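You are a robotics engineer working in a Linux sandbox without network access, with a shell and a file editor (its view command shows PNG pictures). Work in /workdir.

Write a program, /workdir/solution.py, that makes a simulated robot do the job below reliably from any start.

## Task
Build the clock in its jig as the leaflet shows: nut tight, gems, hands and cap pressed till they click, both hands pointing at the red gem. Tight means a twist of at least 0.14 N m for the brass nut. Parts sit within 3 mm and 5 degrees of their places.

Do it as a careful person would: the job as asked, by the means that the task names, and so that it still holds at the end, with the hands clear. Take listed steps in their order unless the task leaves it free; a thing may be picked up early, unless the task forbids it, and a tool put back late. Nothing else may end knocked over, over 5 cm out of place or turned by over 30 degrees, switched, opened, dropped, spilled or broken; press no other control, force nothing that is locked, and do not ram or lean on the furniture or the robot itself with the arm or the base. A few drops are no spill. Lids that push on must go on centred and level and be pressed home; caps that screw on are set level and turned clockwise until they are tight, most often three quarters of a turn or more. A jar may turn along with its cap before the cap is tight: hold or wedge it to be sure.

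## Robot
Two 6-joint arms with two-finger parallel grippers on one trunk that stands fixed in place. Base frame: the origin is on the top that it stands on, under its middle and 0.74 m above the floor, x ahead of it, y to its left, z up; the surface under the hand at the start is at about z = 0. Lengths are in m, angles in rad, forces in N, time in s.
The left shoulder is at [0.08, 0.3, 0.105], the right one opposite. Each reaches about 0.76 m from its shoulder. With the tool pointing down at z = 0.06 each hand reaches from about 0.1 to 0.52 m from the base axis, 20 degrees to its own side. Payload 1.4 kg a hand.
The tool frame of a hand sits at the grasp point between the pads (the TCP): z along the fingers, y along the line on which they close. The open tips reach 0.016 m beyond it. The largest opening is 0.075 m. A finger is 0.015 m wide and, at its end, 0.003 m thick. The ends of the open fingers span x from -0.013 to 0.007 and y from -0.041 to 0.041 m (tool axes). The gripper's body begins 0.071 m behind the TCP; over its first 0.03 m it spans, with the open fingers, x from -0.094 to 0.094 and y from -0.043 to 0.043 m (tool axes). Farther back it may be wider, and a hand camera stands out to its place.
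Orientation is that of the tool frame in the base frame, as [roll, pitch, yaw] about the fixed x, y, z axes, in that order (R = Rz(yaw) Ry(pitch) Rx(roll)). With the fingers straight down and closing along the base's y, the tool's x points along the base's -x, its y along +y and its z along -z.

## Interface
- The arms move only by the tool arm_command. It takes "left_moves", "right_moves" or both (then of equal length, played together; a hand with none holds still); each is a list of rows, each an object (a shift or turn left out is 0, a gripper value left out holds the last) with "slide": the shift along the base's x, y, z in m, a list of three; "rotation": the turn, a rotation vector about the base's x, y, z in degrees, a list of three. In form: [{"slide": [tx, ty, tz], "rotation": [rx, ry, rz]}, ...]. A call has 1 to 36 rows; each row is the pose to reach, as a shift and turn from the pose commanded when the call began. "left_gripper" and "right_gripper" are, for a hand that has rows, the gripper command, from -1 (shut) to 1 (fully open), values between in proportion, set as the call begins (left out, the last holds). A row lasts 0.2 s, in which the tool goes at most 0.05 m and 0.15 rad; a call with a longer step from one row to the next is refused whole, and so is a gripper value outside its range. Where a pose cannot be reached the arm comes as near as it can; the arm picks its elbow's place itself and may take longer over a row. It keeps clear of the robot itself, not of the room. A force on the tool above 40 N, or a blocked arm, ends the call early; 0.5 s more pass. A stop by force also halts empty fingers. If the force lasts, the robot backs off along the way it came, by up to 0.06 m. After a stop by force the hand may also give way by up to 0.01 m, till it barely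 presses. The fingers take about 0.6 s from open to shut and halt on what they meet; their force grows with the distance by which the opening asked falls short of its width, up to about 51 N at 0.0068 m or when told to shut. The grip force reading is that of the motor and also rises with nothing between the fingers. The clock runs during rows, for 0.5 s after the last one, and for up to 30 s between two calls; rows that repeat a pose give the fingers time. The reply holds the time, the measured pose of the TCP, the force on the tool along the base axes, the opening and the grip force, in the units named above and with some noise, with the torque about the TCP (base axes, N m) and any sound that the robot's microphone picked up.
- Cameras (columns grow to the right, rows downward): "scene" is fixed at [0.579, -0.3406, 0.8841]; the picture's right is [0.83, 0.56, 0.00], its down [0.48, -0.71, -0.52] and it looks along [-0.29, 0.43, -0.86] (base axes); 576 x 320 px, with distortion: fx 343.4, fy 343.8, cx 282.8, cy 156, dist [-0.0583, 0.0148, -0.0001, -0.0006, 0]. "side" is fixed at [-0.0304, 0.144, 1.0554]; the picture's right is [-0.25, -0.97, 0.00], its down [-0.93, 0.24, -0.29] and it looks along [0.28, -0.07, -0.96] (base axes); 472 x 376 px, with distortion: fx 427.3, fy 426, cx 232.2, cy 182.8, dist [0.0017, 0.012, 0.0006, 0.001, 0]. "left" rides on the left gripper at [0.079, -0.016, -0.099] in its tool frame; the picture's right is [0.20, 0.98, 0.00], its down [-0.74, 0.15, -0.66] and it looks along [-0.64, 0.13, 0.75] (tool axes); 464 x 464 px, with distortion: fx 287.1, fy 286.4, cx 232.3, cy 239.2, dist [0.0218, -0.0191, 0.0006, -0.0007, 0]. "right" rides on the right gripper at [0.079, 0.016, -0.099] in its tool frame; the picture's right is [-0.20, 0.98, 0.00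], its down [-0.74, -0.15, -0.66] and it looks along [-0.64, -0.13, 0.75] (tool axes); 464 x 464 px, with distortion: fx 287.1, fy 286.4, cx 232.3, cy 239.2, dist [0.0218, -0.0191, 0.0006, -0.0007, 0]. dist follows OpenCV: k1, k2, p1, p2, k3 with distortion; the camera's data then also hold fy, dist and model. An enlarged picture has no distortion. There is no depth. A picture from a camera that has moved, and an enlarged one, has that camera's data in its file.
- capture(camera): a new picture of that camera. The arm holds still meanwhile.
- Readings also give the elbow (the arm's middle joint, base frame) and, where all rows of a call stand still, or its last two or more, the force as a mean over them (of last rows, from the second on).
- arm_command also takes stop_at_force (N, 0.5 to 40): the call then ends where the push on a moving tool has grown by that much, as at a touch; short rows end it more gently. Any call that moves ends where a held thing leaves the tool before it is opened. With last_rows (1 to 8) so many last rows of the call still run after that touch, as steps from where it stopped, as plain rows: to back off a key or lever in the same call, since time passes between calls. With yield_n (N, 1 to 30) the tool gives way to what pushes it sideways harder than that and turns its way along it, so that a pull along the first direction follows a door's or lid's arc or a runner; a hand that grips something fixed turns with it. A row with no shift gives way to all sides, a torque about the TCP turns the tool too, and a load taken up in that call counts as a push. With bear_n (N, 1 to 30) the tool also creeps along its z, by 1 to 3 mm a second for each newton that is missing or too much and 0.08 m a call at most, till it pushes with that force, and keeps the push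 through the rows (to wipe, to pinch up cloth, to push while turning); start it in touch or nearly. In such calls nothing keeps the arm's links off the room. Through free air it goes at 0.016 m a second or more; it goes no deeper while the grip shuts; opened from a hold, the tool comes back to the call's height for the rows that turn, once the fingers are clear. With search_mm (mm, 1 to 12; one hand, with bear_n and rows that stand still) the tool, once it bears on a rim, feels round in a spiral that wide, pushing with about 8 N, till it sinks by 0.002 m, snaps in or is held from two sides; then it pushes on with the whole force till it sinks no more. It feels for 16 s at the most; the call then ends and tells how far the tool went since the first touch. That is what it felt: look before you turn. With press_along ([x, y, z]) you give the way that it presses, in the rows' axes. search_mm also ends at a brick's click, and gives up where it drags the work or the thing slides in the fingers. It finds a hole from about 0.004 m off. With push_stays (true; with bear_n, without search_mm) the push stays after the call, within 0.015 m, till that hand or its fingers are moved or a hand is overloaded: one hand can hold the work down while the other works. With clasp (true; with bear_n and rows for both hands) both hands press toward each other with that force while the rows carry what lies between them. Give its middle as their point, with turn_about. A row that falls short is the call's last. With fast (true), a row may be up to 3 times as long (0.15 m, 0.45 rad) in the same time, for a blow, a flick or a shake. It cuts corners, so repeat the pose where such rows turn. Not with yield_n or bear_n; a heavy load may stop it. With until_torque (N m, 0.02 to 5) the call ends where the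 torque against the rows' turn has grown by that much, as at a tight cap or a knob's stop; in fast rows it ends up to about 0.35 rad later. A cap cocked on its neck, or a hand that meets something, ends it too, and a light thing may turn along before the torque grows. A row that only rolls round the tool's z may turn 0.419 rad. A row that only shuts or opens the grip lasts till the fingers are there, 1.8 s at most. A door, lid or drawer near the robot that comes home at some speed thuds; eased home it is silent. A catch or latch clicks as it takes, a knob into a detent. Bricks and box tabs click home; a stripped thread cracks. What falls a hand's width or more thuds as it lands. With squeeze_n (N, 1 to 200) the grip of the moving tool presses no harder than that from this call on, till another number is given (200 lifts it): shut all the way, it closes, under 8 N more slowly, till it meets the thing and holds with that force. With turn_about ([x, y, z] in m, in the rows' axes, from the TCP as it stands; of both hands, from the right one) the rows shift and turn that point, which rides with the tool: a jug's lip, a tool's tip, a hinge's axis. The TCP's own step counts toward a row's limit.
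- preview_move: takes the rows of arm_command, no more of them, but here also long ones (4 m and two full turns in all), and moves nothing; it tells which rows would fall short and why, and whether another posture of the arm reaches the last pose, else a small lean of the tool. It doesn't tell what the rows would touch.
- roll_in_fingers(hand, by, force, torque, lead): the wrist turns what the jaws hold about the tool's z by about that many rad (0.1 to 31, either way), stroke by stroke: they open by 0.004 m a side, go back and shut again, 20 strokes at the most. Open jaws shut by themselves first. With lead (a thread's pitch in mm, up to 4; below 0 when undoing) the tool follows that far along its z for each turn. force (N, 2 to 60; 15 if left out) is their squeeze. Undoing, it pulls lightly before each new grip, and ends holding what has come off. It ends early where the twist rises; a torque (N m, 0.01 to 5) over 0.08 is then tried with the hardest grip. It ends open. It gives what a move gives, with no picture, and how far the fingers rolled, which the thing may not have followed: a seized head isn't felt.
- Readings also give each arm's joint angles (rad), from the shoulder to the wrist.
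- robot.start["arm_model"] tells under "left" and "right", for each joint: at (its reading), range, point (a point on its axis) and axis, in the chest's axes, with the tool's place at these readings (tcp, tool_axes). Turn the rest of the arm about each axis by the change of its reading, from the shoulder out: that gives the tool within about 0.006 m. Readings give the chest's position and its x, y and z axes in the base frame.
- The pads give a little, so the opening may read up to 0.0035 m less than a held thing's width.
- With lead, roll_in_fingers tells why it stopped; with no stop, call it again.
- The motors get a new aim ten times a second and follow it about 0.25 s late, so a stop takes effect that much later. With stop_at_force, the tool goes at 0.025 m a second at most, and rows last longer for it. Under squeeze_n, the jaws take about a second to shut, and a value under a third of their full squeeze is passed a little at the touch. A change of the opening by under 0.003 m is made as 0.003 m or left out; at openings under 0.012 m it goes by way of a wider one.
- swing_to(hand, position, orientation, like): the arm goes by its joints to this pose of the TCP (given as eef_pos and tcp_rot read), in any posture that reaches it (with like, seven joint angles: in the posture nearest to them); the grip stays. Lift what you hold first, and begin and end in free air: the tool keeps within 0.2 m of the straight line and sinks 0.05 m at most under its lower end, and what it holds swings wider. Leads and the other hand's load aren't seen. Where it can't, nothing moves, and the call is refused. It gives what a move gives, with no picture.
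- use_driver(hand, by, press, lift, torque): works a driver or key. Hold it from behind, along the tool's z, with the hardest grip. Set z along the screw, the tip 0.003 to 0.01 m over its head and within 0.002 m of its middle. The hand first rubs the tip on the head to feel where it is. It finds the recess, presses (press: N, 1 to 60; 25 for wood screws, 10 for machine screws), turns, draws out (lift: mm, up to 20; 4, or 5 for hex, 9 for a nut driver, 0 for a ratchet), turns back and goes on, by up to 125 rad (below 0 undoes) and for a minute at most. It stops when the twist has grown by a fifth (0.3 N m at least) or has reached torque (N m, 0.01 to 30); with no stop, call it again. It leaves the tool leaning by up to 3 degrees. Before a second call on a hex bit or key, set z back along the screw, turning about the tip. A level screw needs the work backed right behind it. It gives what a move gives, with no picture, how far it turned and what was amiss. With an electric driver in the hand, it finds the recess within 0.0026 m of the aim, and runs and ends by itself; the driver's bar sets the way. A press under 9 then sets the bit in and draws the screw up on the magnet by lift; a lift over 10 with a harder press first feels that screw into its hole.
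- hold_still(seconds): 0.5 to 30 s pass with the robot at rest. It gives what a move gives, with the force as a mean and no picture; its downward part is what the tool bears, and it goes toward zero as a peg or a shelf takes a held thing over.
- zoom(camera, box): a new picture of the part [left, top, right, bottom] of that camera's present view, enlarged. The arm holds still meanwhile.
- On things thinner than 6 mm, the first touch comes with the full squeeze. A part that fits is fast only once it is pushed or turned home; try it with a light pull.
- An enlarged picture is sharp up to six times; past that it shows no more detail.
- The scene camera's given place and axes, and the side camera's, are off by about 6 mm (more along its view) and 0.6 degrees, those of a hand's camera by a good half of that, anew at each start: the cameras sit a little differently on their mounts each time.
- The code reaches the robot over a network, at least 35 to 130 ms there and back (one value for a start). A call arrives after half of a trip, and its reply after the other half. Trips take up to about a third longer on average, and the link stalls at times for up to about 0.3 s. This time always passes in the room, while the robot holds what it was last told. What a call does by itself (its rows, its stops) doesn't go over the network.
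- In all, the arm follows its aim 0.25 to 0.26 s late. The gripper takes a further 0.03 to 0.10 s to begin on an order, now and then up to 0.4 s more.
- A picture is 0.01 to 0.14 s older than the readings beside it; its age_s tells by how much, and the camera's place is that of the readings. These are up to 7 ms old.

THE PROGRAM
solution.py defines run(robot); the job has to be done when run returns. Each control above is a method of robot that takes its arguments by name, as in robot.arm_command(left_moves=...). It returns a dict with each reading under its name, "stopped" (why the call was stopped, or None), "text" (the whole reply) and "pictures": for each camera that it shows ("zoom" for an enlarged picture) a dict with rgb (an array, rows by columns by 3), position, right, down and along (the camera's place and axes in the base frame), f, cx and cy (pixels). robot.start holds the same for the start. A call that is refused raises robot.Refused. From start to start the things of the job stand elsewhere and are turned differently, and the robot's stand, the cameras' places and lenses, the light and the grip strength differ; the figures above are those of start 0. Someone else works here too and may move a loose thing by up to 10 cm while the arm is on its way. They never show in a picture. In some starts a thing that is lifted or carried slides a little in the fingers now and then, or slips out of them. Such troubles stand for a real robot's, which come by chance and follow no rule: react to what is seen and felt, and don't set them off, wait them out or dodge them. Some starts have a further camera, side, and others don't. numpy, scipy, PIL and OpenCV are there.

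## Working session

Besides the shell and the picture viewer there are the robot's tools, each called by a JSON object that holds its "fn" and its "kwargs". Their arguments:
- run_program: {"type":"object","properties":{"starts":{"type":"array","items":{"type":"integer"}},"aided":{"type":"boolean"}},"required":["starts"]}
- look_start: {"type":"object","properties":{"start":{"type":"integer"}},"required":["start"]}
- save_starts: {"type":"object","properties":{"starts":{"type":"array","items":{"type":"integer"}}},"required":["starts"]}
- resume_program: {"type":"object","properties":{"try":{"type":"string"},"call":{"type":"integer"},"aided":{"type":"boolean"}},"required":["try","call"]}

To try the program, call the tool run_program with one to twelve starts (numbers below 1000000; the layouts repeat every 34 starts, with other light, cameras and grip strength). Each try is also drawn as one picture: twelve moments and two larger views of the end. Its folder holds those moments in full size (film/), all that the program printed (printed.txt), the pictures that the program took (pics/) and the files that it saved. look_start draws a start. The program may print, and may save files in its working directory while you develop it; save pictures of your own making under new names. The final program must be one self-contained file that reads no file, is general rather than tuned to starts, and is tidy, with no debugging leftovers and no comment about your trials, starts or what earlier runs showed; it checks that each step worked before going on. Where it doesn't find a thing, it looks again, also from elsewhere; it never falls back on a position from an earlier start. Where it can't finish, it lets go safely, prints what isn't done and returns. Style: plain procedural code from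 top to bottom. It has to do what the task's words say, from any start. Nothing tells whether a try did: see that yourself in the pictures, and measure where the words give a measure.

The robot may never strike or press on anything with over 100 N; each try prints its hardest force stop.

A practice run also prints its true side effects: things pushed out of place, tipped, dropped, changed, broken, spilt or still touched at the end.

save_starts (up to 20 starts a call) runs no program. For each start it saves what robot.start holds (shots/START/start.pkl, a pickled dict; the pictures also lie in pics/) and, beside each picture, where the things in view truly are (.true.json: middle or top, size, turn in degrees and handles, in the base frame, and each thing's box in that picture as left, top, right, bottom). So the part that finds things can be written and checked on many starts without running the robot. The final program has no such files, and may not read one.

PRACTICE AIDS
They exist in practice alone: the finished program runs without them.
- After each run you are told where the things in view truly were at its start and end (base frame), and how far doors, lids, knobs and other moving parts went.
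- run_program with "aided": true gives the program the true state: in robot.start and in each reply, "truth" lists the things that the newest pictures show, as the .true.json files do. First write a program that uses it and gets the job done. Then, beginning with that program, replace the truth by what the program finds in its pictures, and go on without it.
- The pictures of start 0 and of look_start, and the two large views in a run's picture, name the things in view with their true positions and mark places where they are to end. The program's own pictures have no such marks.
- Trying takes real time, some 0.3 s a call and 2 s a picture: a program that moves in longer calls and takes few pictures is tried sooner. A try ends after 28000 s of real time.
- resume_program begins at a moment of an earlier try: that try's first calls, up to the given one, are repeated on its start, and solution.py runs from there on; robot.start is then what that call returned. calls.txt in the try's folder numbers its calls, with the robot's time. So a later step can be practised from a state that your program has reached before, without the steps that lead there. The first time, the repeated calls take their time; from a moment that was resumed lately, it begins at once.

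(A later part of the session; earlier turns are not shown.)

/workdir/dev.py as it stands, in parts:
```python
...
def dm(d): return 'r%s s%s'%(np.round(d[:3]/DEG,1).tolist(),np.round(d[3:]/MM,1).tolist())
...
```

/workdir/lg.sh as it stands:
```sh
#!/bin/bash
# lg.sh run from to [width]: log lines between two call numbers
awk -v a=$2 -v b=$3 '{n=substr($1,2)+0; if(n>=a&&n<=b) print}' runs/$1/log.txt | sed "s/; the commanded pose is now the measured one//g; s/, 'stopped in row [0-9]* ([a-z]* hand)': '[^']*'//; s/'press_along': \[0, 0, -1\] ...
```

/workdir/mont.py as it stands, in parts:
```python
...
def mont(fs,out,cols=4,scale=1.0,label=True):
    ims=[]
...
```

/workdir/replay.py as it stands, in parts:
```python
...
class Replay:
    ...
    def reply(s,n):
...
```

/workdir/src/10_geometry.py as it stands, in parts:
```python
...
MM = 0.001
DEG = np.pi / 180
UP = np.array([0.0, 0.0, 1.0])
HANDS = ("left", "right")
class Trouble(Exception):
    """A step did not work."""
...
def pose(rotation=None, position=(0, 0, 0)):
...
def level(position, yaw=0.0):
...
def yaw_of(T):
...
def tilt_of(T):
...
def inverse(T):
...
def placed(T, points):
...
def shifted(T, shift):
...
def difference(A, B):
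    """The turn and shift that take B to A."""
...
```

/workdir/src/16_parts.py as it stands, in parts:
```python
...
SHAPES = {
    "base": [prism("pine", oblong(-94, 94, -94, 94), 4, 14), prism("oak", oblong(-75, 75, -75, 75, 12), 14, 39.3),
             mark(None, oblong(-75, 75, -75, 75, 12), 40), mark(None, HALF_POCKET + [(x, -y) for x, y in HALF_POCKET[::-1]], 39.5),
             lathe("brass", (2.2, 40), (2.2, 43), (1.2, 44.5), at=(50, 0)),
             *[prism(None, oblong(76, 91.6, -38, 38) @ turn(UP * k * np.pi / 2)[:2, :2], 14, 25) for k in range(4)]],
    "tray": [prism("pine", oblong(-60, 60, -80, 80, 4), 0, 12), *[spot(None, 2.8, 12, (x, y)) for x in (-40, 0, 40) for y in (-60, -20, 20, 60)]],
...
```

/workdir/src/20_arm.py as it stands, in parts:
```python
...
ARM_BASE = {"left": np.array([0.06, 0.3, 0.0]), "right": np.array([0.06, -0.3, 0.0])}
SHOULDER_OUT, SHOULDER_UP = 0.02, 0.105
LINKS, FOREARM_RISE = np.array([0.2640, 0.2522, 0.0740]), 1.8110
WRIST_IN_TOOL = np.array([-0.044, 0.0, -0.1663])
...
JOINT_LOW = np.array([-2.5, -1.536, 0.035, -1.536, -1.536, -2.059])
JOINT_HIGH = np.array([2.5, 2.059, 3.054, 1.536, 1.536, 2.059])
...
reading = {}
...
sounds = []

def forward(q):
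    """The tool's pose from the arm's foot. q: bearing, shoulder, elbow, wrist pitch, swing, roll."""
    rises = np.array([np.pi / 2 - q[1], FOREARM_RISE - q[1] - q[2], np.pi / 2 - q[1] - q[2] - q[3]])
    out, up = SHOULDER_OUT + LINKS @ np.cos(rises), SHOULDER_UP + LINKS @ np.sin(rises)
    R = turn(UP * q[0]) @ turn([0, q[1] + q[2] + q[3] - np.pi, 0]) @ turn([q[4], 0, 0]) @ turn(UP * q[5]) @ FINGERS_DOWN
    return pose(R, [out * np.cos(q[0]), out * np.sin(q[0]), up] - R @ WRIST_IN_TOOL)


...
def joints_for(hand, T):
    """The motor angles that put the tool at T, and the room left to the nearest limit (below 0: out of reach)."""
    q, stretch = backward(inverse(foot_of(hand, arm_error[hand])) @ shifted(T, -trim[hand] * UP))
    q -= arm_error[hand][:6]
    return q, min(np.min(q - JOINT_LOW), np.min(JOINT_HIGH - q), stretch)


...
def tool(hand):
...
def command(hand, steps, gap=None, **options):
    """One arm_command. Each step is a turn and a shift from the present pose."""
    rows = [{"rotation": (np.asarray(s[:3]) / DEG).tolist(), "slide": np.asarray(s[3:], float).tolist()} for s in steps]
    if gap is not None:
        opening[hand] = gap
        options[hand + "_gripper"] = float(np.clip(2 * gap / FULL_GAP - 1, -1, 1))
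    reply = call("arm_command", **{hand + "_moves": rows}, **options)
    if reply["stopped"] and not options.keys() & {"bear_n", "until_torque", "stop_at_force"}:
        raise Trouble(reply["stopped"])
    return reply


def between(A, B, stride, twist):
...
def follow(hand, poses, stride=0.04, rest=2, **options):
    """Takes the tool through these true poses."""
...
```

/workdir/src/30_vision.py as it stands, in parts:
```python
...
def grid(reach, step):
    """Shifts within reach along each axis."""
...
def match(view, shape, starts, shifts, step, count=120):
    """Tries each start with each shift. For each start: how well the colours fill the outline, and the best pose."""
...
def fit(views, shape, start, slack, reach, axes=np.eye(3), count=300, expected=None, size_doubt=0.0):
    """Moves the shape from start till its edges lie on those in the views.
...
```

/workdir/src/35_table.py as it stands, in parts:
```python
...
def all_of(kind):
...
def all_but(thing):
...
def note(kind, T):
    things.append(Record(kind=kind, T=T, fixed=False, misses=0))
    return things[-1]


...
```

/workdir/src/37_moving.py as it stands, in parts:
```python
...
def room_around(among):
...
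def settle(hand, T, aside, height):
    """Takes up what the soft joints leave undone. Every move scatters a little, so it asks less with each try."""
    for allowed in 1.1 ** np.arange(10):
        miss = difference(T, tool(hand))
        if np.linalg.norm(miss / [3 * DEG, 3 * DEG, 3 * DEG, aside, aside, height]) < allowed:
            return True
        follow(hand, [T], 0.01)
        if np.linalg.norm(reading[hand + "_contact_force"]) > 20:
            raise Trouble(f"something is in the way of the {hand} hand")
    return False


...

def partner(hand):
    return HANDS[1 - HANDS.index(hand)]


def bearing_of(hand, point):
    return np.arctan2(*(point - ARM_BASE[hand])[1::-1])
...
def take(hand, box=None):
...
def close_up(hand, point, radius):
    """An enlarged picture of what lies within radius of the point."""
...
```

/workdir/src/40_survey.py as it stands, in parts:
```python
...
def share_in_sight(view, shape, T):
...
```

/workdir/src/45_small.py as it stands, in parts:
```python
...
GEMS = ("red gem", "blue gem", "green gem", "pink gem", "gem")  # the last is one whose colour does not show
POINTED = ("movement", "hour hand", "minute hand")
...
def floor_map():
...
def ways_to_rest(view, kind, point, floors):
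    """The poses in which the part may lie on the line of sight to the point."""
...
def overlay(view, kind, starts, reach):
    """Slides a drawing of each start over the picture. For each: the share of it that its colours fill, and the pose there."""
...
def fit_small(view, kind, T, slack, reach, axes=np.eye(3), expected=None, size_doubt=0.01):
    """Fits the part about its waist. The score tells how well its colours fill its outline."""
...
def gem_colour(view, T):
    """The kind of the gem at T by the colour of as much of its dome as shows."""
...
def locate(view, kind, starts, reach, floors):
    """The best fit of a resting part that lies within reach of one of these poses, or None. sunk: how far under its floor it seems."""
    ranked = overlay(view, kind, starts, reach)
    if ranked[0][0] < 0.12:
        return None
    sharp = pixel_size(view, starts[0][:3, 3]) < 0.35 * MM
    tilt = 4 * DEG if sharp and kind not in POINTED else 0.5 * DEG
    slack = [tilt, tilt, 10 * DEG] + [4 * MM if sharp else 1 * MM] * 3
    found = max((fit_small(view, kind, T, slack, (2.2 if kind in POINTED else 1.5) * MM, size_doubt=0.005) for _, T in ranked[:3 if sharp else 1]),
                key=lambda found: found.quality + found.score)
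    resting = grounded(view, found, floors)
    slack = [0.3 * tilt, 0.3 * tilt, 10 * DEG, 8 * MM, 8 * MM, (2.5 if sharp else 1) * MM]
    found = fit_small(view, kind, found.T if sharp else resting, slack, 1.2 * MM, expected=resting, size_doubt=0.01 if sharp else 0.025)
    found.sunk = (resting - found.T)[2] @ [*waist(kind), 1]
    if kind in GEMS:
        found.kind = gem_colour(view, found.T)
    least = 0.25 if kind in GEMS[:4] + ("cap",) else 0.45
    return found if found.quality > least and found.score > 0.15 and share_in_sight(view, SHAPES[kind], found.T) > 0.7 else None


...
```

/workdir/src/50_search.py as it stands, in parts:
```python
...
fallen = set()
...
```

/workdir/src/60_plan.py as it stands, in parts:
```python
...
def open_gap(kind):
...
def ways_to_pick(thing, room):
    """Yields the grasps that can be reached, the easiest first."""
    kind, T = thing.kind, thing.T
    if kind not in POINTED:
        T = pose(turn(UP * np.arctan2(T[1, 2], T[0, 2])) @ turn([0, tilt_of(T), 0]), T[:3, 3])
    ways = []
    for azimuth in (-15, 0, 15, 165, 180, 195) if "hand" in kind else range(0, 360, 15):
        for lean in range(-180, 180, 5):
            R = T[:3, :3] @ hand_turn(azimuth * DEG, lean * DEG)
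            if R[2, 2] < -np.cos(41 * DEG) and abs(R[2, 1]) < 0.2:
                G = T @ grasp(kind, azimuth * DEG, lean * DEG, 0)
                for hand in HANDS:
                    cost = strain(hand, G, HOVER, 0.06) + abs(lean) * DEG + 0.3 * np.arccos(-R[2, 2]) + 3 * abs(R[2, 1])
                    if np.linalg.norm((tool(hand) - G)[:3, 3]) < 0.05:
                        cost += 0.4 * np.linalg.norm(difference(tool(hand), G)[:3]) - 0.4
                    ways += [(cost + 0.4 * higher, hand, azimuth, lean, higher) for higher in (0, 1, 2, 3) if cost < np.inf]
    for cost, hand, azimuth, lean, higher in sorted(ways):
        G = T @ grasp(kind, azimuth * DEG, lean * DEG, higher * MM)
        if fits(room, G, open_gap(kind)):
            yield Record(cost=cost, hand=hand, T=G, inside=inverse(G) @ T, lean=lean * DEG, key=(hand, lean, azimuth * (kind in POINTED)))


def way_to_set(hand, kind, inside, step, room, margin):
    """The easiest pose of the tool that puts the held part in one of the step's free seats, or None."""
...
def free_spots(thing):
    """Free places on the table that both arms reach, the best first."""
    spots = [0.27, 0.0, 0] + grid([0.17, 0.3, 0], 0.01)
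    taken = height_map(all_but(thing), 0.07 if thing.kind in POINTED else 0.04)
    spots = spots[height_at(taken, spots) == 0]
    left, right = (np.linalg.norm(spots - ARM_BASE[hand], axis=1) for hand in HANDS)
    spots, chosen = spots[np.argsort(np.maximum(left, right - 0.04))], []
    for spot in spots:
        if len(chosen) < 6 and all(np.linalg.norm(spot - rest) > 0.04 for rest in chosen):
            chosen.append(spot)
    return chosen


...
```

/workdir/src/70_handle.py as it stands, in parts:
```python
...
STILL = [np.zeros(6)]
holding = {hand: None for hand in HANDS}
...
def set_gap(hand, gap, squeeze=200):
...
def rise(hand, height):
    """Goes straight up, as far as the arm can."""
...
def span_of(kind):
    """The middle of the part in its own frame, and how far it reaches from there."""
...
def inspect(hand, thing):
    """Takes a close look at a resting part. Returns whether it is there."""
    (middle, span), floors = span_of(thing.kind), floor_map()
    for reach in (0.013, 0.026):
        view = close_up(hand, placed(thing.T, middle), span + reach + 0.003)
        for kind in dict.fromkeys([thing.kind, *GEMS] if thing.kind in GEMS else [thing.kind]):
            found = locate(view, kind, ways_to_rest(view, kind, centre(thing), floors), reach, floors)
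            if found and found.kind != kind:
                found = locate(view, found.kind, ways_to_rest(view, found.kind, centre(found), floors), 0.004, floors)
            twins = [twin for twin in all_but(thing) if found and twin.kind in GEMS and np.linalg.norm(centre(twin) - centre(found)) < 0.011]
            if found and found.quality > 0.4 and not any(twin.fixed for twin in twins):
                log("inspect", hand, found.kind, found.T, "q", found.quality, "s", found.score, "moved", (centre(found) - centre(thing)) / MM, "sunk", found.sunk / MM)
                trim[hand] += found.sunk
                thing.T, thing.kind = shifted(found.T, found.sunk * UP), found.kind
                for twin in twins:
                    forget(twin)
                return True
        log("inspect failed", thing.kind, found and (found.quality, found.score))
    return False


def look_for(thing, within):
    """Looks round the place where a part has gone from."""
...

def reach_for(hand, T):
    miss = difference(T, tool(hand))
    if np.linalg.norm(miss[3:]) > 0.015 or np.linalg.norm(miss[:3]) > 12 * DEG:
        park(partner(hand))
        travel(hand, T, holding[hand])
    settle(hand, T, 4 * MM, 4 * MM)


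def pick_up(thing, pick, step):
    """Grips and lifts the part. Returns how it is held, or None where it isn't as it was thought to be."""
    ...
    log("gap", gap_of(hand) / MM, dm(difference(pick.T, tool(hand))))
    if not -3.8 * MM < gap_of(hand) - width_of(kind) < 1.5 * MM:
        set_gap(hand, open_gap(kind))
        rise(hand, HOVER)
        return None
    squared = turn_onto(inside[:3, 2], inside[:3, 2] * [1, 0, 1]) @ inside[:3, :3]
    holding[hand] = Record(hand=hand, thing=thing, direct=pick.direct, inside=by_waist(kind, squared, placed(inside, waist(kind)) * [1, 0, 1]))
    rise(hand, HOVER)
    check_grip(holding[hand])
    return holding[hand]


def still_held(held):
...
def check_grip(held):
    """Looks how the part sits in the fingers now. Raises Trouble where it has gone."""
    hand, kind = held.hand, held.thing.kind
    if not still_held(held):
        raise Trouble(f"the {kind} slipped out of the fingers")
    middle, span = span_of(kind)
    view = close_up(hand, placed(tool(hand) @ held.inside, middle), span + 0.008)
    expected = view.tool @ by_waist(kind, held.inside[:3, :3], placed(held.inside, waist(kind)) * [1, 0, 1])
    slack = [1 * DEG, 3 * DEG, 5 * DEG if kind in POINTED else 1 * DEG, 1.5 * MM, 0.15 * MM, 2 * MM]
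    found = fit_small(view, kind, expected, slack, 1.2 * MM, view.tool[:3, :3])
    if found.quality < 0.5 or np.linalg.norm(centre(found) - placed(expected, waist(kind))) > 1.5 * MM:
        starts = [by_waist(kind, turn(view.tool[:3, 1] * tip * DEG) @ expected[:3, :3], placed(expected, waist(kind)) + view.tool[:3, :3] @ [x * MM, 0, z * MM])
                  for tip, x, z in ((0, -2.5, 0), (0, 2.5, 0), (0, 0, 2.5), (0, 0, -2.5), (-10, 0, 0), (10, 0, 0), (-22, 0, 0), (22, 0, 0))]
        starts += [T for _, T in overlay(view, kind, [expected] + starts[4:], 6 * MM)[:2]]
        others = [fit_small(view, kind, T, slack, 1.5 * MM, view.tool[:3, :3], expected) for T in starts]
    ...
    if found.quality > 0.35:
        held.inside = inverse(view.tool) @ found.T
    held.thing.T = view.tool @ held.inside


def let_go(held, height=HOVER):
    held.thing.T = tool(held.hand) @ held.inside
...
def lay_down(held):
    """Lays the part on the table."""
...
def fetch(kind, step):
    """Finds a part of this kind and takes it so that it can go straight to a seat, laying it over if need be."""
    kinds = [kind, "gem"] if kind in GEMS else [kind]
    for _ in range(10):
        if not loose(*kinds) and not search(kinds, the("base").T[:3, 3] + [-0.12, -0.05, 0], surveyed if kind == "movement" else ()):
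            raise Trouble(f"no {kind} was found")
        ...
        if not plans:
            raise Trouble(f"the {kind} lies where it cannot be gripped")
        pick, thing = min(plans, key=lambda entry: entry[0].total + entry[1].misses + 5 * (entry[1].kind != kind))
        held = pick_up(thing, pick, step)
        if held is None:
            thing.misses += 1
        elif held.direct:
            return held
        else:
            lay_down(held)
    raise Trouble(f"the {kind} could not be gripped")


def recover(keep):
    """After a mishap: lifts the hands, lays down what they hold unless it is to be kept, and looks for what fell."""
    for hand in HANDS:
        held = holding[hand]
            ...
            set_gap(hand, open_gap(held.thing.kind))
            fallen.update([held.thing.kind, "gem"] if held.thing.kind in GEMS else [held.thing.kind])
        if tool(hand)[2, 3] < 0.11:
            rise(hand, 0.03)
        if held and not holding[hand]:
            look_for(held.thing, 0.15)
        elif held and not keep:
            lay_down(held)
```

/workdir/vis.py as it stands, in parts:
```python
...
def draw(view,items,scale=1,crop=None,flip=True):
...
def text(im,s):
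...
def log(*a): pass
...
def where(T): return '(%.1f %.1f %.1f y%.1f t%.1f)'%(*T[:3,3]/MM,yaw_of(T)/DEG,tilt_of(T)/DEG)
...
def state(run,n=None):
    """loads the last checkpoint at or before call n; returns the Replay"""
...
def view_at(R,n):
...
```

View /workdir/v/a.png

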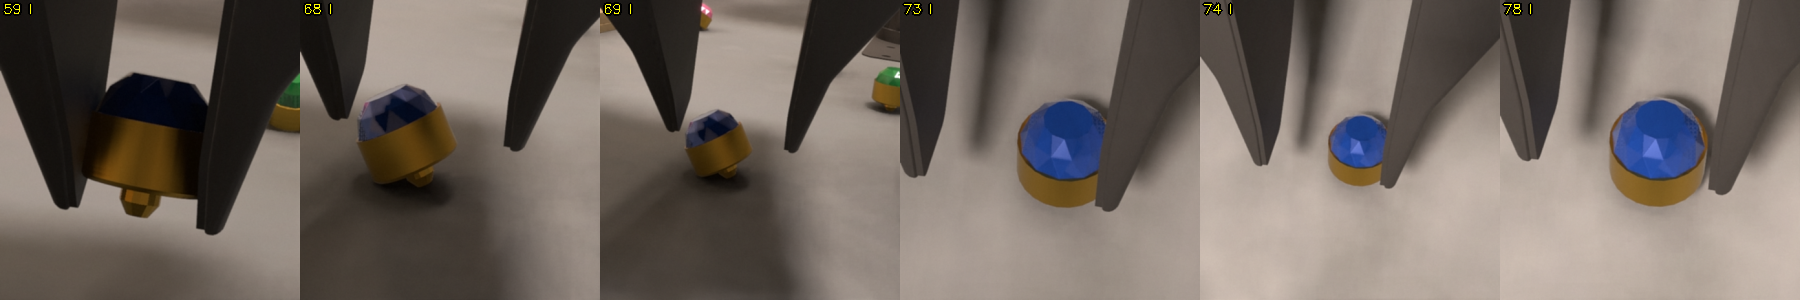

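```bash
cd /workdir && cat > k5.py <<'E'
from vis import *
R=state('028_start1',49); floors=floor_map()
for n,c,reach in ((68,(100,20.6,8),.013),(69,(100,20.6,8),.026),(73,(106,21,8),.013),(74,(106,21,8),.026)):
    v=view_at(R,n); kind='blue gem'; c=np.array(c)*MM
    st=ways_to_rest(v,kind,c,floors); rk=overlay(v,kind,st,reach)
    print(n,[(round(s,2),where(T)) for s,T in rk[:3]])
    for s,T in rk[:3]:
        f=fit_small(v,kind,T,[4*DEG,4*DEG,10*DEG]+[4*MM]*3,1.5*MM,size_doubt=.005)
        print('   ',where(f.T),round(f.quality,2),round(f.score,2),share_in_sight(v,SHAPES[kind],f.T),gem_colour(v,f.T))
    print(locate(v,kind,st,reach,floors))
E
python3 k5.py | cut -c1-200
```

```text
68 [(np.float64(0.59), '(104.7 20.7 6.7 y0.0 t31.0)'), (np.float64(0.57), '(104.3 21.4 6.0 y-20.0 t31.0)'), (np.float64(0.45), '(104.5 22.2 5.3 y-40.0 t31.0)')]
    (105.9 16.4 4.7 y-1.9 t32.0) 0.65 0.71 1.0 gem
    (105.9 16.5 4.7 y-13.4 t31.8) 0.66 0.72 1.0 gem
    (105.7 16.7 4.7 y-43.8 t43.9) 0.52 0.57 1.0 gem
namespace(T=array([[ 0.83,  0.17,  0.53,  0.11],
       [-0.2 ,  0.98,  0.01,  0.02],
       [-0.52, -0.11,  0.85,  0.  ],
       [ 0.  ,  0.  ,  0.  ,  1.  ]]), quality=0.6480948172304705, knowledge=array([[ 6.28e+04, -4.25e+03, -3.91e+04,  4.77e+06, -1.82e+06,  8.18e+06],
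       [-4.25e+03,  1.01e+05,  1.73e+03,  5.18e+06,  1.59e+05,  3.68e+06],
       [-3.91e+04,  1.73e+03,  2.51e+04, -3.49e+06,  8.88e+05, -4.93e+06],
       [ 4.77e+06,  5.18e+06, -3.49e+06,  3.06e+09,  6.13e+08,  8.95e+08],
       [-1.82e+06,  1.59e+05,  8.88e+05,  6.13e+08,  5.94e+08, -1.00e+09],
       [ 8.18e+06,  3.68e+06, -4.93e+06,  8.95e+08, -1.00e+09,  3.34e+09]]), kind='gem', score=np.float64(0.7204322065948714), sunk=np.float64(-0.0003519977636684346))
69 [(np.float64(0.59), '(104.6 20.7 6.7 y0.0 t31.0)'), (np.float64(0.57), '(104.6 21.5 5.9 y-20.0 t31.0)'), (np.float64(0.45), '(104.4 22.2 5.1 y-40.0 t31.0)')]
    (106.1 15.5 4.3 y0.9 t32.3) 0.62 0.74 1.0 gem
    (106.1 15.6 4.3 y-5.7 t32.3) 0.61 0.73 1.0 gem
    (105.7 16.5 4.5 y-40.4 t45.0) 0.49 0.58 1.0 blue gem
namespace(T=array([[ 0.84, -0.02,  0.54,  0.11],
       [ 0.01,  1.  ,  0.02,  0.02],
       [-0.54, -0.01,  0.84,  0.  ],
       [ 0.  ,  0.  ,  0.  ,  1.  ]]), quality=0.6229405456705526, knowledge=array([[ 6.11e+04, -2.46e+03, -3.88e+04,  5.33e+06, -1.30e+06,  7.48e+06],
       [-2.46e+03,  8.96e+04, -1.69e+02,  5.05e+06, -1.21e+05,  4.18e+06],
       [-3.88e+04, -1.69e+02,  2.54e+04, -3.06e+06,  1.14e+06, -5.21e+06],
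       [ 5.33e+06,  5.05e+06, -3.06e+06,  3.06e+09,  6.56e+08,  7.49e+08],
       [-1.30e+06, -1.21e+05,  1.14e+06,  6.56e+08,  5.93e+08, -9.68e+08],
       [ 7.48e+06,  4.18e+06, -5.21e+06,  7.49e+08, -9.68e+08,  3.10e+09]]), kind='blue gem', score=np.float64(0.7382432835742055), sunk=np.float64(-4.732244616251567e-06))
73 [(np.float64(0.86), '(105.0 18.5 3.9 y0.0 t31.0)'), (np.float64(0.78), '(105.2 17.5 3.8 y20.0 t31.0)'), (np.float64(0.74), '(105.3 20.1 4.0 y-20.0 t31.0)')]
    (105.1 18.6 2.4 y0.7 t31.5) 0.7 0.83 0.68 blue gem
    (105.1 18.6 2.5 y23.9 t31.3) 0.7 0.83 0.6933333333333334 blue gem
    (105.1 18.6 2.5 y-14.8 t31.4) 0.69 0.83 0.6933333333333334 blue gem
None
74 [(np.float64(0.82), '(105.0 18.7 3.9 y0.0 t31.0)'), (np.float64(0.76), '(105.4 17.1 3.8 y20.0 t31.0)'), (np.float64(0.72), '(105.5 19.9 4.0 y-20.0 t31.0)')]
    (105.2 18.7 1.9 y-3.3 t30.6) 0.72 0.82 0.6973684210526315 blue gem
    (105.2 18.7 1.9 y17.5 t30.6) 0.71 0.81 0.6883116883116883 blue gem
    (105.2 18.7 1.9 y-12.6 t30.5) 0.72 0.81 0.6933333333333334 blue gem
None
```

```bash
cd /workdir && rm -rf src_old && cp -r src src_old && python3 - <<'E'
import re
def sub(f,a,b,n=1):
    p='src/'+f; s=open(p).read(); assert s.count(a)>=1,(f,a); open(p,'w').write(s.replace(a,b) if n==0 else s.replace(a,b,n))

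# ---- arm
sub('20_arm.py','''SHOULDER_OUT, SHOULDER_UP''','''PARKED_ELBOW = {"left": np.array([0.06, 0.205]), "right": np.array([0.06, -0.205])}
SHOULDER_OUT, SHOULDER_UP''')
sub('20_arm.py','''def forward(q):''','''def partner(hand):
    return HANDS[1 - HANDS.index(hand)]


def forward(q):''')
sub('20_arm.py','''    """The motor angles that put the tool at T, and the room left to the nearest limit (below 0: out of reach)."""''',
'''    """The motor angles that put the tool at T, and the room left to a limit or to the other arm (below 0: out of reach)."""''')
sub('20_arm.py','''    return q, min(np.min(q - JOINT_LOW), np.min(JOINT_HIGH - q), stretch)''',
'''    apart = np.linalg.norm(placed(T, WRIST_IN_TOOL - 0.05 * UP)[:2] - PARKED_ELBOW[partner(hand)]) - 0.165
    return q, min(np.min(q - JOINT_LOW), np.min(JOINT_HIGH - q), stretch, 10 * apart)''')
sub('20_arm.py','''        raise Trouble(reply["stopped"])
    return reply''','''        raise Trouble(reply["stopped"])
    if "would meet" in reply["text"]:
        raise Trouble(f"the robot is in the way of its {hand} arm")
    return reply''')
sub('37_moving.py','''def partner(hand):
    return HANDS[1 - HANDS.index(hand)]


''','')
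sub('37_moving.py','''    for allowed in 1.1 ** np.arange(10):
        miss = difference(T, tool(hand))
        if np.linalg.norm(miss / [3 * DEG, 3 * DEG, 3 * DEG, aside, aside, height]) < allowed:
            return True
        follow(hand, [T], 0.01)
        if np.linalg.norm(reading[hand + "_contact_force"]) > 20:
            raise Trouble(f"something is in the way of the {hand} hand")
''','''    for moves in range(10):
        miss = difference(T, tool(hand))
        if np.linalg.norm(miss / [3 * DEG, 3 * DEG, 3 * DEG, aside, aside, height]) < 1.1 ** moves:
            return True
        if moves > 2 and np.linalg.norm(miss[3:]) > 12 * MM:
            raise Trouble(f"the {hand} hand does not get to its aim")
        follow(hand, [T], 0.01)
        if np.linalg.norm(reading[hand + "_contact_force"]) > 20:
            raise Trouble(f"something is in the way of the {hand} hand")
''')
sub('35_table.py','fixed=False, misses=0','fixed=False, tried=[]')
sub('45_small.py','share_in_sight(view, SHAPES[kind], found.T) > 0.7 else None','share_in_sight(view, SHAPES[kind], found.T) > (0.5 if sharp else 0.7) else None')

# ---- plan
sub('60_plan.py','''                    ways += [(cost + 0.4 * higher,''','''                    cost += 0.5 * sum(pick.hand == hand and np.linalg.norm(difference(pick.T, G) * [1, 1, 1, 20, 20, 20]) < 0.5 for pick in thing.tried)
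                    ways += [(cost + 0.4 * higher,''')
sub('60_plan.py','spots = [0.27, 0.0, 0] + grid([0.17, 0.3, 0], 0.01)','spots = [0.29, 0.0, 0] + grid([0.15, 0.3, 0], 0.01)')

# ---- handle
sub('70_handle.py','''            if found and found.kind != kind:
''','''            if found and found.kind == "gem":
                found.kind = thing.kind
            if found and found.kind not in (kind, thing.kind):
''')
sub('70_handle.py','''    for _ in range(10):
        if not loose''','''    for _ in range(8):
        if not loose''')
sub('70_handle.py','''key=lambda entry: entry[0].total + entry[1].misses + 5 * (entry[1].kind != kind))
        held = pick_up(thing, pick, step)
        if held is None:
            thing.misses += 1
        elif held.direct:
            return held
        else:
            lay_down(held)
''','''key=lambda entry: entry[0].total + 5 * (entry[1].kind != kind))
        try:
            held = pick_up(thing, pick, step)
        finally:
            thing.tried.append(pick)
        if held and held.direct:
            return held
        if held:
            lay_down(held)
''')
E
grep -n "misses" src/*.py | grep -v "30_vision"; cat k1.py | head -50; ls k*.py; head -30 k2.py
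```

```text
from vis import *
R=state('026_start0',56); 
floors=floor_map(); ims=[]
for n,kind,c in ((60,'hour hand',centre(the('hour hand'))),(70,'minute hand',centre(the('minute hand'))),(84,'minute hand',np.array([.12,.03,.004]))):
    v=view_at(R,n)
    st=ways_to_rest(v,kind,c,floors)
    rk=overlay(v,kind,st,0.013); print([(round(s,2),(T[:3,3]/MM).round(1).tolist(),round(yaw_of(T)/DEG)) for s,T in rk[:3]])
    f=locate(v,kind,st,0.013,floors); print(f and (f.T[:3,3]/MM,f.quality,f.score))
    g=fit_small(v,kind,rk[0][1],[1*DEG,1*DEG,10*DEG,.02,.02,.02],2*MM,size_doubt=0.0); g=fit_small(v,kind,g.T,[1*DEG,1*DEG,10*DEG,.02,.02,.02],2*MM,size_doubt=0.0); print('free',g.T[:3,3]/MM,g.quality,g.score)
    ims.append(draw(v,[(SHAPES[kind],g.T)]))
    if n<80:
        b=fit([v],SHAPES['board'],the('board').T,[1*DEG]*3+[.01]*3,5*MM); print('board',b.quality,difference(b.T,the('board').T)/MM)
mont([cv2.resize(i,(460,460)) for i in ims],'v/a.png',4)
print({h:(arm_error[h][:9]/DEG,arm_error[h][9:]/MM,mount_error[h][:3]/DEG,mount_error[h][3:]/MM) for h in HANDS})
k1.py
k2.py
k3.py
k4.py
k5.py
from vis import *
R=state('026_start0',0); floors=floor_map()
for n,kind,c in ((5,'red gem',(262,-219.6,8)),(7,'red gem',(263.6,-220,8)),(32,'blue gem',(356.4,-99,8)),(70,'minute hand',(473,-130.6,22)),(72,'minute hand',(473,-130.6,22)),(91,'cap',(399.3,-204.7,12)),(94,'cap',(400,-204,12)),(96,'cap',(400,-202,12))):
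    v=view_at(R,n); st=ways_to_rest(v,kind,np.array(c)*MM,floors)
    f=locate(v,kind,st,0.013,floors); g=f
    for _ in range(2): g=fit_small(v,kind,g.T,[1*DEG,1*DEG,10*DEG,.02,.02,.02],1.5*MM,size_doubt=0.0)
    print(n,kind,f.T[:3,3]/MM,'free',(g.T-f.T)[:3,3]/MM,round(g.quality,2),'sd',np.sqrt(np.diag(np.linalg.inv(g.knowledge+np.eye(6)*10)))[3:]/MM)
print()
for n,kind,c,lean in ((12,'red gem',(2.4,0,15),30),(16,'red gem',(2.4,0,15),30),(37,'blue gem',(1.2,0,17.1),10),(41,'blue gem',(.4,0,18.9),10),(49,'blue gem',(0,0,19.6),10),(102,'cap',(1.8,0,15.9),25),(117,'cap',(1.1,0,16.8),25)):
    v=view_at(R,n); T=v.tool@by_waist(kind,hand_turn(0,lean*DEG).T,np.array(c)*MM); g=Record(T=T)
    for _ in range(2): g=fit_small(v,kind,g.T,[3*DEG,3*DEG,10*DEG,.02,.02,.02],1.2*MM,size_doubt=0.0)
    print(n,kind,c,'free',placed(inverse(v.tool),centre(g))/MM,round(g.quality,2))
```

```bash
cd /workdir && grep -h "placed\|lies " runs/027_start{1,2,6,16}/log.txt | cut -c1-120; cat > k5.py <<'E'
from vis import *
import re
ims=[]
for run in ('027_start1','027_start2','027_start6','027_start16','028_start1'):
    for l in open(f'runs/{run}/log.txt'):
        m=re.match(r'\[(\d+) \d+s\] placed (.*)',l)
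        if not m: continue
        n,kind=int(m[1]),m[2]
        if 'washer' in kind: continue
        R=state(run,n+(0 if kind!='nut' else 0)); v=view_at(R,n)
        th=[t for t in all_of(kind) if t.fixed]; th=min(th,key=lambda t:np.linalg.norm(t.T[:3,3]-v.tool[:3,3])); seat=th.T
        fs=[fit_small(v,kind,shifted(seat,h*MM*UP),[5*DEG]*3+[2*MM,2*MM,3*MM],2*MM) for h in (0,4)]
        f=max(fs,key=lambda f:f.quality)
        print(run,n,kind,where(inverse(seat)@f.T),round(f.quality,2),round(f.score,2))
        ims.append(text(cv2.resize(draw(v,[(SHAPES[kind],f.T)]),(260,260),interpolation=cv2.INTER_AREA),f'{run[4:]} {n}'))
mont(ims,'v/a.png',7)
E
python3 k5.py
```

```text
[79 254s] placed movement
[106 301s] placed rubber washer
[139 382s] dial lies (-0.1 1.8 3.1 y-30.6 t3.3)
[144 403s] dial lies (-0.5 -1.2 -0.7 y2.2 t0.3)
[174 495s] placed steel washer
[208 568s] placed nut
[302 1246s] placed red gem
[74 230s] placed movement
[95 282s] placed rubber washer
[130 364s] dial lies (1.2 2.3 3.4 y-20.4 t3.3)
[135 384s] dial lies (0.2 -0.7 -0.5 y2.0 t0.4)
[208 721s] placed steel washer
[228 768s] placed nut
[313 1328s] placed red gem
[60 205s] placed movement
[83 253s] placed rubber washer
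[64 200s] placed movement
027_start1 79 movement (1.7 1.5 0.5 y-0.0 t0.9) 0.59 0.55
027_start1 208 nut (-0.6 1.7 5.2 y10.1 t24.5) 0.36 0.05
027_start1 302 red gem (2.0 1.5 0.8 y2.7 t0.5) 0.63 0.78
027_start2 74 movement (0.7 0.4 -0.1 y-0.1 t0.3) 0.63 0.54
027_start2 228 nut (0.4 0.7 5.6 y1.1 t0.9) 0.54 0.26
027_start2 313 red gem (-0.4 1.2 1.3 y4.6 t0.1) 0.59 0.69
027_start6 60 movement (0.3 0.5 4.2 y0.1 t2.7) 0.61 0.44
027_start16 64 movement (0.1 1.0 1.1 y0.1 t1.2) 0.62 0.44
028_start1 23 blue gem (-0.2 1.3 7.5 y-2.3 t1.6) 0.53 0.66
028_start1 49 blue gem (-0.1 0.6 1.7 y-3.9 t1.5) 0.79 0.8
028_start1 94 blue gem (-0.3 -1.3 0.7 y-2.6 t0.7) 0.57 0.74
028_start1 164 green gem (2.1 -2.1 2.8 y-1.0 t0.3) 0.71 0.83
028_start1 192 green gem (2.0 1.7 8.9 y-17.7 t1.8) 0.59 0.77
028_start1 222 green gem (5.4 0.1 7.3 y-4.7 t48.2) 0.32 -0.28
```

View /workdir/v/a.png

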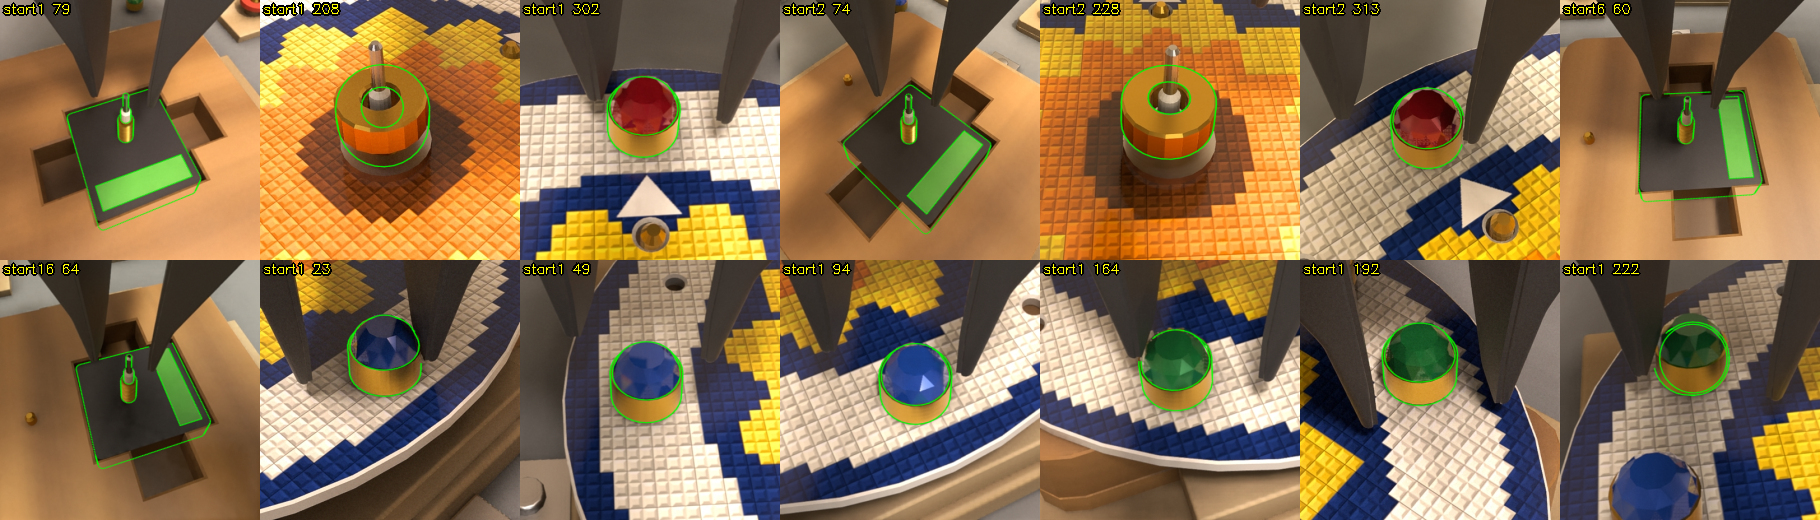

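```bash
cd /workdir && cat > src/72_install.py <<'E'


# ---------------------------------------------------------------- setting parts in

PUSH, SEARCH, TRIES, OVER_PIN = 28, 6, 5, 0.083
# The gap between the finger tips for pressing on a part, and the height of its top, in mm.
TOPS = {"rubber washer": (13, 4), "steel washer": (13, 2), "hour hand": (6, 8), "minute hand": (6, 8), "cap": (0, 12), **dict.fromkeys(GEMS, (0, 13.2))}


def move_jig(change):
    for thing in things:
        if thing.fixed:
            thing.T = change @ thing.T


def check_host(hand, host, least=0.2):
    """Takes the place of the base or the dial anew, as this hand's camera sees it from where it is."""
    view, shape = take(hand), SHAPES[host.kind]
    slack = [0.7 * DEG, 0.7 * DEG, 2 * DEG, 4 * MM, 4 * MM, 2.5 * MM]
    found = fit([view], shape, host.T, slack, 4 * MM)
    if found.quality < 0.5 or np.linalg.norm((found.T - host.T)[:3, 3]) > 3 * MM:
        starts = match(view, shape, [shifted(host.T, z * MM * UP) for z in (-4, 0, 4)], grid([0.014, 0.014, 0], 2 * MM), 2 * MM)
        found = max([found] + [fit([view], shape, T, slack, 2.5 * MM, expected=host.T) for _, T in starts[:2]], key=lambda found: found.quality)
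    log("host", host.kind, "q", found.quality, dm(difference(found.T, host.T)))
    if found.quality < least:
        raise Trouble(f"the {hand} camera does not show the {host.kind}")
    if host.fixed:
        move_jig(found.T @ inverse(host.T))
    host.T = found.T


def seat_of(step, height=0.0):
    return step.host.T @ step.spun @ pose(None, UP * height)


def offset_from_seat(held, step):
    return placed(inverse(seat_of(step)), (tool(held.hand) @ held.inside)[:3, 3])


def line_up(held, step):
    """Brings the part right over its seat, looking at both before each move."""
    for _ in range(4):
        check_host(held.hand, step.host)
        check_grip(held)
        if held.thing.kind not in POINTED:
            step.spun = step.spun @ level((0, 0, 0), yaw_of(inverse(seat_of(step)) @ held.thing.T))
        off, askew = offset_from_seat(held, step), np.linalg.norm(difference(held.thing.T, seat_of(step))[:3])
        log("off", off / MM, askew / DEG)
        lined_up = np.hypot(*off[:2]) < 3.5 * MM and askew < 3 * DEG
        settle(held.hand, seat_of(step, step.entry + (3 if lined_up else 8) * MM) @ inverse(held.inside), (0.9 if lined_up else 1.8) * MM, 2 * MM)
        log("settled", offset_from_seat(held, step) / MM)
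        if lined_up:
            return
    raise Trouble(f"the {held.thing.kind} could not be lined up")


def press(hand, force, search=None, rows=10):
    """Bears down, with a search after feeling round for a way in."""
    options = {"search_mm": search} if search else {}
    command(hand, STILL * (4 if search else rows), bear_n=force, press_along=[0, 0, -1], **options)


def sink_to(held, step, height, force):
    """Lets the part down till it bears, feeling for the way if it does so too high."""
    for search in (None, None, SEARCH, None):
        press(held.hand, force, search)
        log("sunk to", offset_from_seat(held, step) / MM, reading[held.hand + "_contact_force"])
        if not still_held(held):
            break
        if offset_from_seat(held, step)[2] < height + 3.5 * MM:
            return
    raise Trouble(f"the {held.thing.kind} does not go down to its seat")


def clicked():
    return any("snap" in sound or "click" in sound for sound in sounds)


def lower_movement(held, step):
    sink_to(held, step, 0.0, 6)


def lower_washer(held, step):
    """Threads the washer on the shaft as far as the top of the thread, from where it slides down by itself."""
    follow(held.hand, [seat_of(step, step.drop) @ inverse(held.inside)], 0.005)
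    check_grip(held)
    log("washer at", offset_from_seat(held, step) / MM)
    if np.hypot(*offset_from_seat(held, step)[:2]) > 4.5 * MM:
        raise Trouble(f"the {held.thing.kind} does not go over the shaft")


def lower_nut(held, step):
    follow(held.hand, [seat_of(step, 0.014) @ inverse(held.inside)], 0.004)
    sink_to(held, step, step.drop, 3)


def press_in(held, step):
    """Presses the part till it clicks, feeling for the hole if it doesn't. One that is in without a click is left there."""
    hand = held.hand
    sink_to(held, step, 3 * MM, 5)
    for search in (None, SEARCH, None):
        press(hand, PUSH, search)
        log("pressed to", offset_from_seat(held, step) / MM, reading[hand + "_contact_force"])
        press(hand, 1, rows=5)
        log("relaxed to", offset_from_seat(held, step) / MM, reading[hand + "_contact_force"])
        if clicked():
            return
    check_host(hand, step.host)
    check_grip(held)
    log("no click at", offset_from_seat(held, step) / MM)
    if np.linalg.norm(offset_from_seat(held, step) / [1.7 * MM, 1.7 * MM, 5 * MM]) > 1:
        rise(hand, 5 * MM)
        if not clicked():
            raise Trouble(f"the {held.thing.kind} does not find its way in")
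        press(hand, 1)


def press_on_top(held, step, force):
    """Pushes the part down with the finger tips, which straddle the shaft where that stands out."""
    hand, (gap, top) = held.hand, TOPS[held.thing.kind]
    R = tool(hand)[:3, :3]
    lowest = [np.clip(-60 * R[2, 0], -5, 5) * MM, 0, 0.016]
    set_gap(hand, gap * MM)
    for height, allowed in ((0.018, 2 * MM), (0.008, 0.8 * MM)):
        settle(hand, pose(R, seat_of(step, top * MM + height)[:3, 3] - R @ lowest), allowed, 2 * MM)
    press(hand, force)
    log("pressed on top", placed(inverse(seat_of(step)), placed(tool(hand), lowest)) / MM, reading[hand + "_contact_force"])
    press(hand, 1, rows=5)
    rise(hand, 0.03)
    set_gap(hand, open_gap(held.thing.kind))


def lies_home(held, step):
    """Looks whether the part lies level on its seat, or nearly."""
    kind = held.thing.kind
    check_host(held.hand, step.host)
    view = close_up(held.hand, seat_of(step)[:3, 3], span_of(kind)[1] + 0.02)
    found = max((fit_small(view, kind, seat_of(step, height), [5 * DEG] * 3 + [2 * MM, 2 * MM, 3 * MM], 2 * MM) for height in (0, 4 * MM)),
                key=lambda found: found.quality)
    lies = inverse(seat_of(step)) @ found.T
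    log("lies", kind, lies, found.quality, found.score)
    turned = kind in POINTED and abs(yaw_of(lies)) > 5 * DEG
    return found.quality > 0.45 and np.linalg.norm(lies[:3, 3]) < 5.5 * MM and tilt_of(lies) < 6 * DEG and not turned


def washer_is_down(held, step):
    if lies_home(held, step):
        return True
    press_on_top(held, step, 3)
    return lies_home(held, step)


def nut_is_on(held, step):
    """Feels for the nut on the thread."""
    hand = held.hand
    settle(hand, seat_of(step, step.drop) @ inverse(held.inside), 2 * MM, 2 * MM)
    set_gap(hand, 0.0, 10)
    there = still_held(held)
    set_gap(hand, open_gap("nut"))
    rise(hand, 0.035)
    return there


def has_clicked(held, step):
    for _ in range(2):
        if not clicked() and lies_home(held, step):
            press_on_top(held, step, PUSH)
    log("placed", lies_home(held, step))
    return clicked()


def set_in(held, step):
    """Takes the part to its seat, lets go and checks it. One that slips out over the seat may have dropped into it."""
    hand, thing = held.hand, held.thing
    way = way_to_set(hand, thing.kind, held.inside, step, room_around(all_but(thing)), 0.01)
    if way is None:
        raise Trouble(f"the {thing.kind} cannot reach its seat as it is held")
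    step.spun = way.spun
    sounds.clear()
    reach_for(hand, shifted(way.T, (step.entry + 0.010) * UP))
    try:
        line_up(held, step)
        step.lower(held, step)
    except Trouble as trouble:
        log("TROUBLE in set_in", trouble, still_held(held))
        if still_held(held) and not clicked():
            raise
    let_go(held, max(OVER_PIN - placed(tool(hand), 0.016 * UP)[2], 0.0))
    thing.T = step.host.T @ way.seat
    if not step.is_home(held, step):
        look_for_fallen(thing)
        raise Trouble(f"the {thing.kind} is not home")
    thing.T, thing.fixed = step.host.T @ way.seat, True


def install(kind, step):
    """Sets a part of this kind in a free seat of the step, and tries again where that fails."""
    for attempt in range(TRIES):
        try:
            if attempt:
                recover(keep=attempt % 2 == 1)
            return set_in(holding["left"] or holding["right"] or fetch(kind, step), step)
        except Trouble as trouble:
            print(f"{kind}: {trouble}")
            log("TROUBLE", kind, trouble)
    raise Trouble(f"the {kind} could not be set in")
E
python3 - <<'E'
def sub(f,a,b,n=1):
    p='src/'+f; s=open(p).read(); assert s.count(a)>=1,(f,a); open(p,'w').write(s.replace(a,b) if n==0 else s.replace(a,b,n))
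sub('70_handle.py','''def reach_for(hand, T):''','''def look_for_fallen(thing):
    fallen.update([thing.kind, "gem"] if thing.kind in GEMS else [thing.kind])
    look_for(thing, 0.15)


def reach_for(hand, T):''')
sub('70_handle.py','''            fallen.update([held.thing.kind, "gem"] if held.thing.kind in GEMS else [held.thing.kind])
        if tool''','''        if tool''')
sub('70_handle.py','''            look_for(held.thing, 0.15)
        elif''','''            look_for_fallen(held.thing)
        elif''')
sub('70_handle.py','''    check_grip(holding[hand])
    return holding[hand]
''','''    shown = gem_colour(check_grip(holding[hand]), thing.T) if kind in GEMS else kind
    if shown not in (kind, "gem"):
        log("COLOUR", kind, shown)
        thing.kind, holding[hand].direct = shown, False
    return holding[hand]
''')
sub('70_handle.py','''    """Looks how the part sits in the fingers now. Raises Trouble where it has gone."""''','''    """Looks how the part sits in the fingers now, and returns that view."""''')
sub('70_handle.py','''    held.thing.T = view.tool @ held.inside

''','''    held.thing.T = view.tool @ held.inside
    return view

''')
E
sed -n 1,5p src/70_handle.py >/dev/null; ./lg.sh 027_start6 84 113 220; ./lg.sh 027_start1 106 146 200
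```

```text
[87 266s] watch base 0.48 (327.7 326.3 0.5 y-0.4 t0.6) r[-0.2,0.4,0.8] s[-4.0,0.2,1.7] False
[88 268s] dial plan 70.0 115.0 16.0 [95.0,10.0]
[90 274s] host dial q 0.54 r[0.2,-0.2,-0.2] s[-0.5,-1.6,2.1]
[93 277s] host dial q 0.5 r[0.1,-0.1,0.0] s[-0.9,0.5,-0.1]
[98 290s] dial gap 3.8
[100 300s] watch dial 0.36 (335.6 330.0 91.0 y-18.8 t11.4) r[0.5,0.0,0.9] s[2.8,1.0,-3.8] True
[100 300s] dial off [7.0,3.7,50.5] 11.02
[104 307s] watch dial 0.37 (327.3 324.1 85.5 y-20.1 t10.8) r[-0.1,0.0,-0.3] s[-0.2,-1.9,0.3] True
[104 307s] dial off [-1.2,-2.2,45.0] 10.5
[106 310s] watch dial 0.39 (327.7 325.2 83.5 y-20.2 t11.0) r[0.1,-0.0,-0.1] s[0.2,-0.4,0.3] True
[106 310s] dial off [-0.8,-1.1,43.0] 10.63
[108 313s] watch dial 0.39 (328.1 327.0 68.0 y-19.7 t10.7) r[0.0,0.0,0.0] s[-0.0,0.0,0.5] True
[108 313s] dial off [-0.3,0.6,27.5] 10.35
[110 317s] watch dial 0.29 (328.2 327.4 59.0 y-13.9 t10.8) r[0.9,-0.2,5.8] s[-0.1,0.6,0.1] True
[110 317s] STOPPED the dial is not where it should be
[111 335s]   > arm_command {} {'the left upper arm leant on something,up to 6 N': ''}
[112 355s]   > arm_command {} {'the left upper arm leant on something,up to 6 N': ''}
[113 361s]   > arm_command {} {'the left upper arm leant on something,up to 6 N': ''}
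[106 301s] placed rubber washer
[106 301s] CHECKPOINT rubber washer
[109 313s] watch base 0.46 (339.6 128.4 0.5 y-0.3 t0.4) r[0.6,0.4,0.3] s[-1.4,0.4,1.5] False
[110 315s] dial plan 50.0 110.0 16.0 [80.0,8.0]
[112 321s] host dial q 0.37 r[-0.2,-0.1,0.1] s[0.3,1.9,3.9]
[114 323s] host dial q 0.37 r[0.2,-0.1,0.2] s[0.5,0.9,-0.5]
[119 335s] dial gap 3.6
[121 348s] watch dial 0.44 (337.4 125.9 96.7 y-31.1 t7.5) r[-0.5,-0.1,-0.7] s[-2.7,0.0,-2.3] True
[121 348s] dial off [-2.8,-2.4,56.2] 6.85
[125 354s] watch dial 0.46 (340.8 127.5 85.1 y-30.6 t7.9) r[-0.1,0.0,-0.0] s[0.1,-0.5,0.4] True
[125 354s] dial off [0.7,-0.8,44.6] 7.18
[129 361s] watch dial 0.45 (340.2 127.2 83.9 y-30.8 t7.6) r[-0.0,0.0,-0.2] s[-0.8,-1.3,0.2] True
[129 361s] dial off [0.0,-1.0,43.4] 6.92
[131 364s] watch dial 0.47 (339.7 127.2 70.4 y-31.1 t8.3) r[0.1,-0.0,0.0] s[0.4,-0.3,0.4] True
[131 364s] dial off [-0.3,-1.1,29.9] 7.66
[133 367s] watch dial 0.44 (339.8 127.5 58.4 y-31.2 t7.8) r[-0.1,0.1,-0.1] s[-0.2,-0.4,0.6] True
[133 367s] dial off [-0.1,-0.9,17.9] 7.13
[137 380s] CHECKPOINT dial on
[139 382s] watch dial 0.47 (339.8 130.2 43.6 y-30.9 t3.0) r[-0.6,-3.3,0.6] s[-0.1,1.8,1.1] True
[139 382s] dial lies (-0.1 1.8 3.1 y-30.6 t3.3)
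[142 400s] stroked (-28.2 91.3 8.4 y-162.6 t175.7) [5.6,5.4,0.6]
[144 403s] watch dial 0.47 (339.4 127.2 39.8 y1.9 t0.1) r[-0.5,-0.3,2.1] s[-0.3,-3.0,-2.7] True
[144 403s] dial lies (-0.5 -1.2 -0.7 y2.2 t0.3)
[145 405s] CHECKPOINT dial
[145 405s] plan steel washer (426.5 -74.2 18.0 y-4.7 t0.2) right (424.1 -75.7 32.8 y-149.5 t155.0) lean 25.0 direct True 1.08
```

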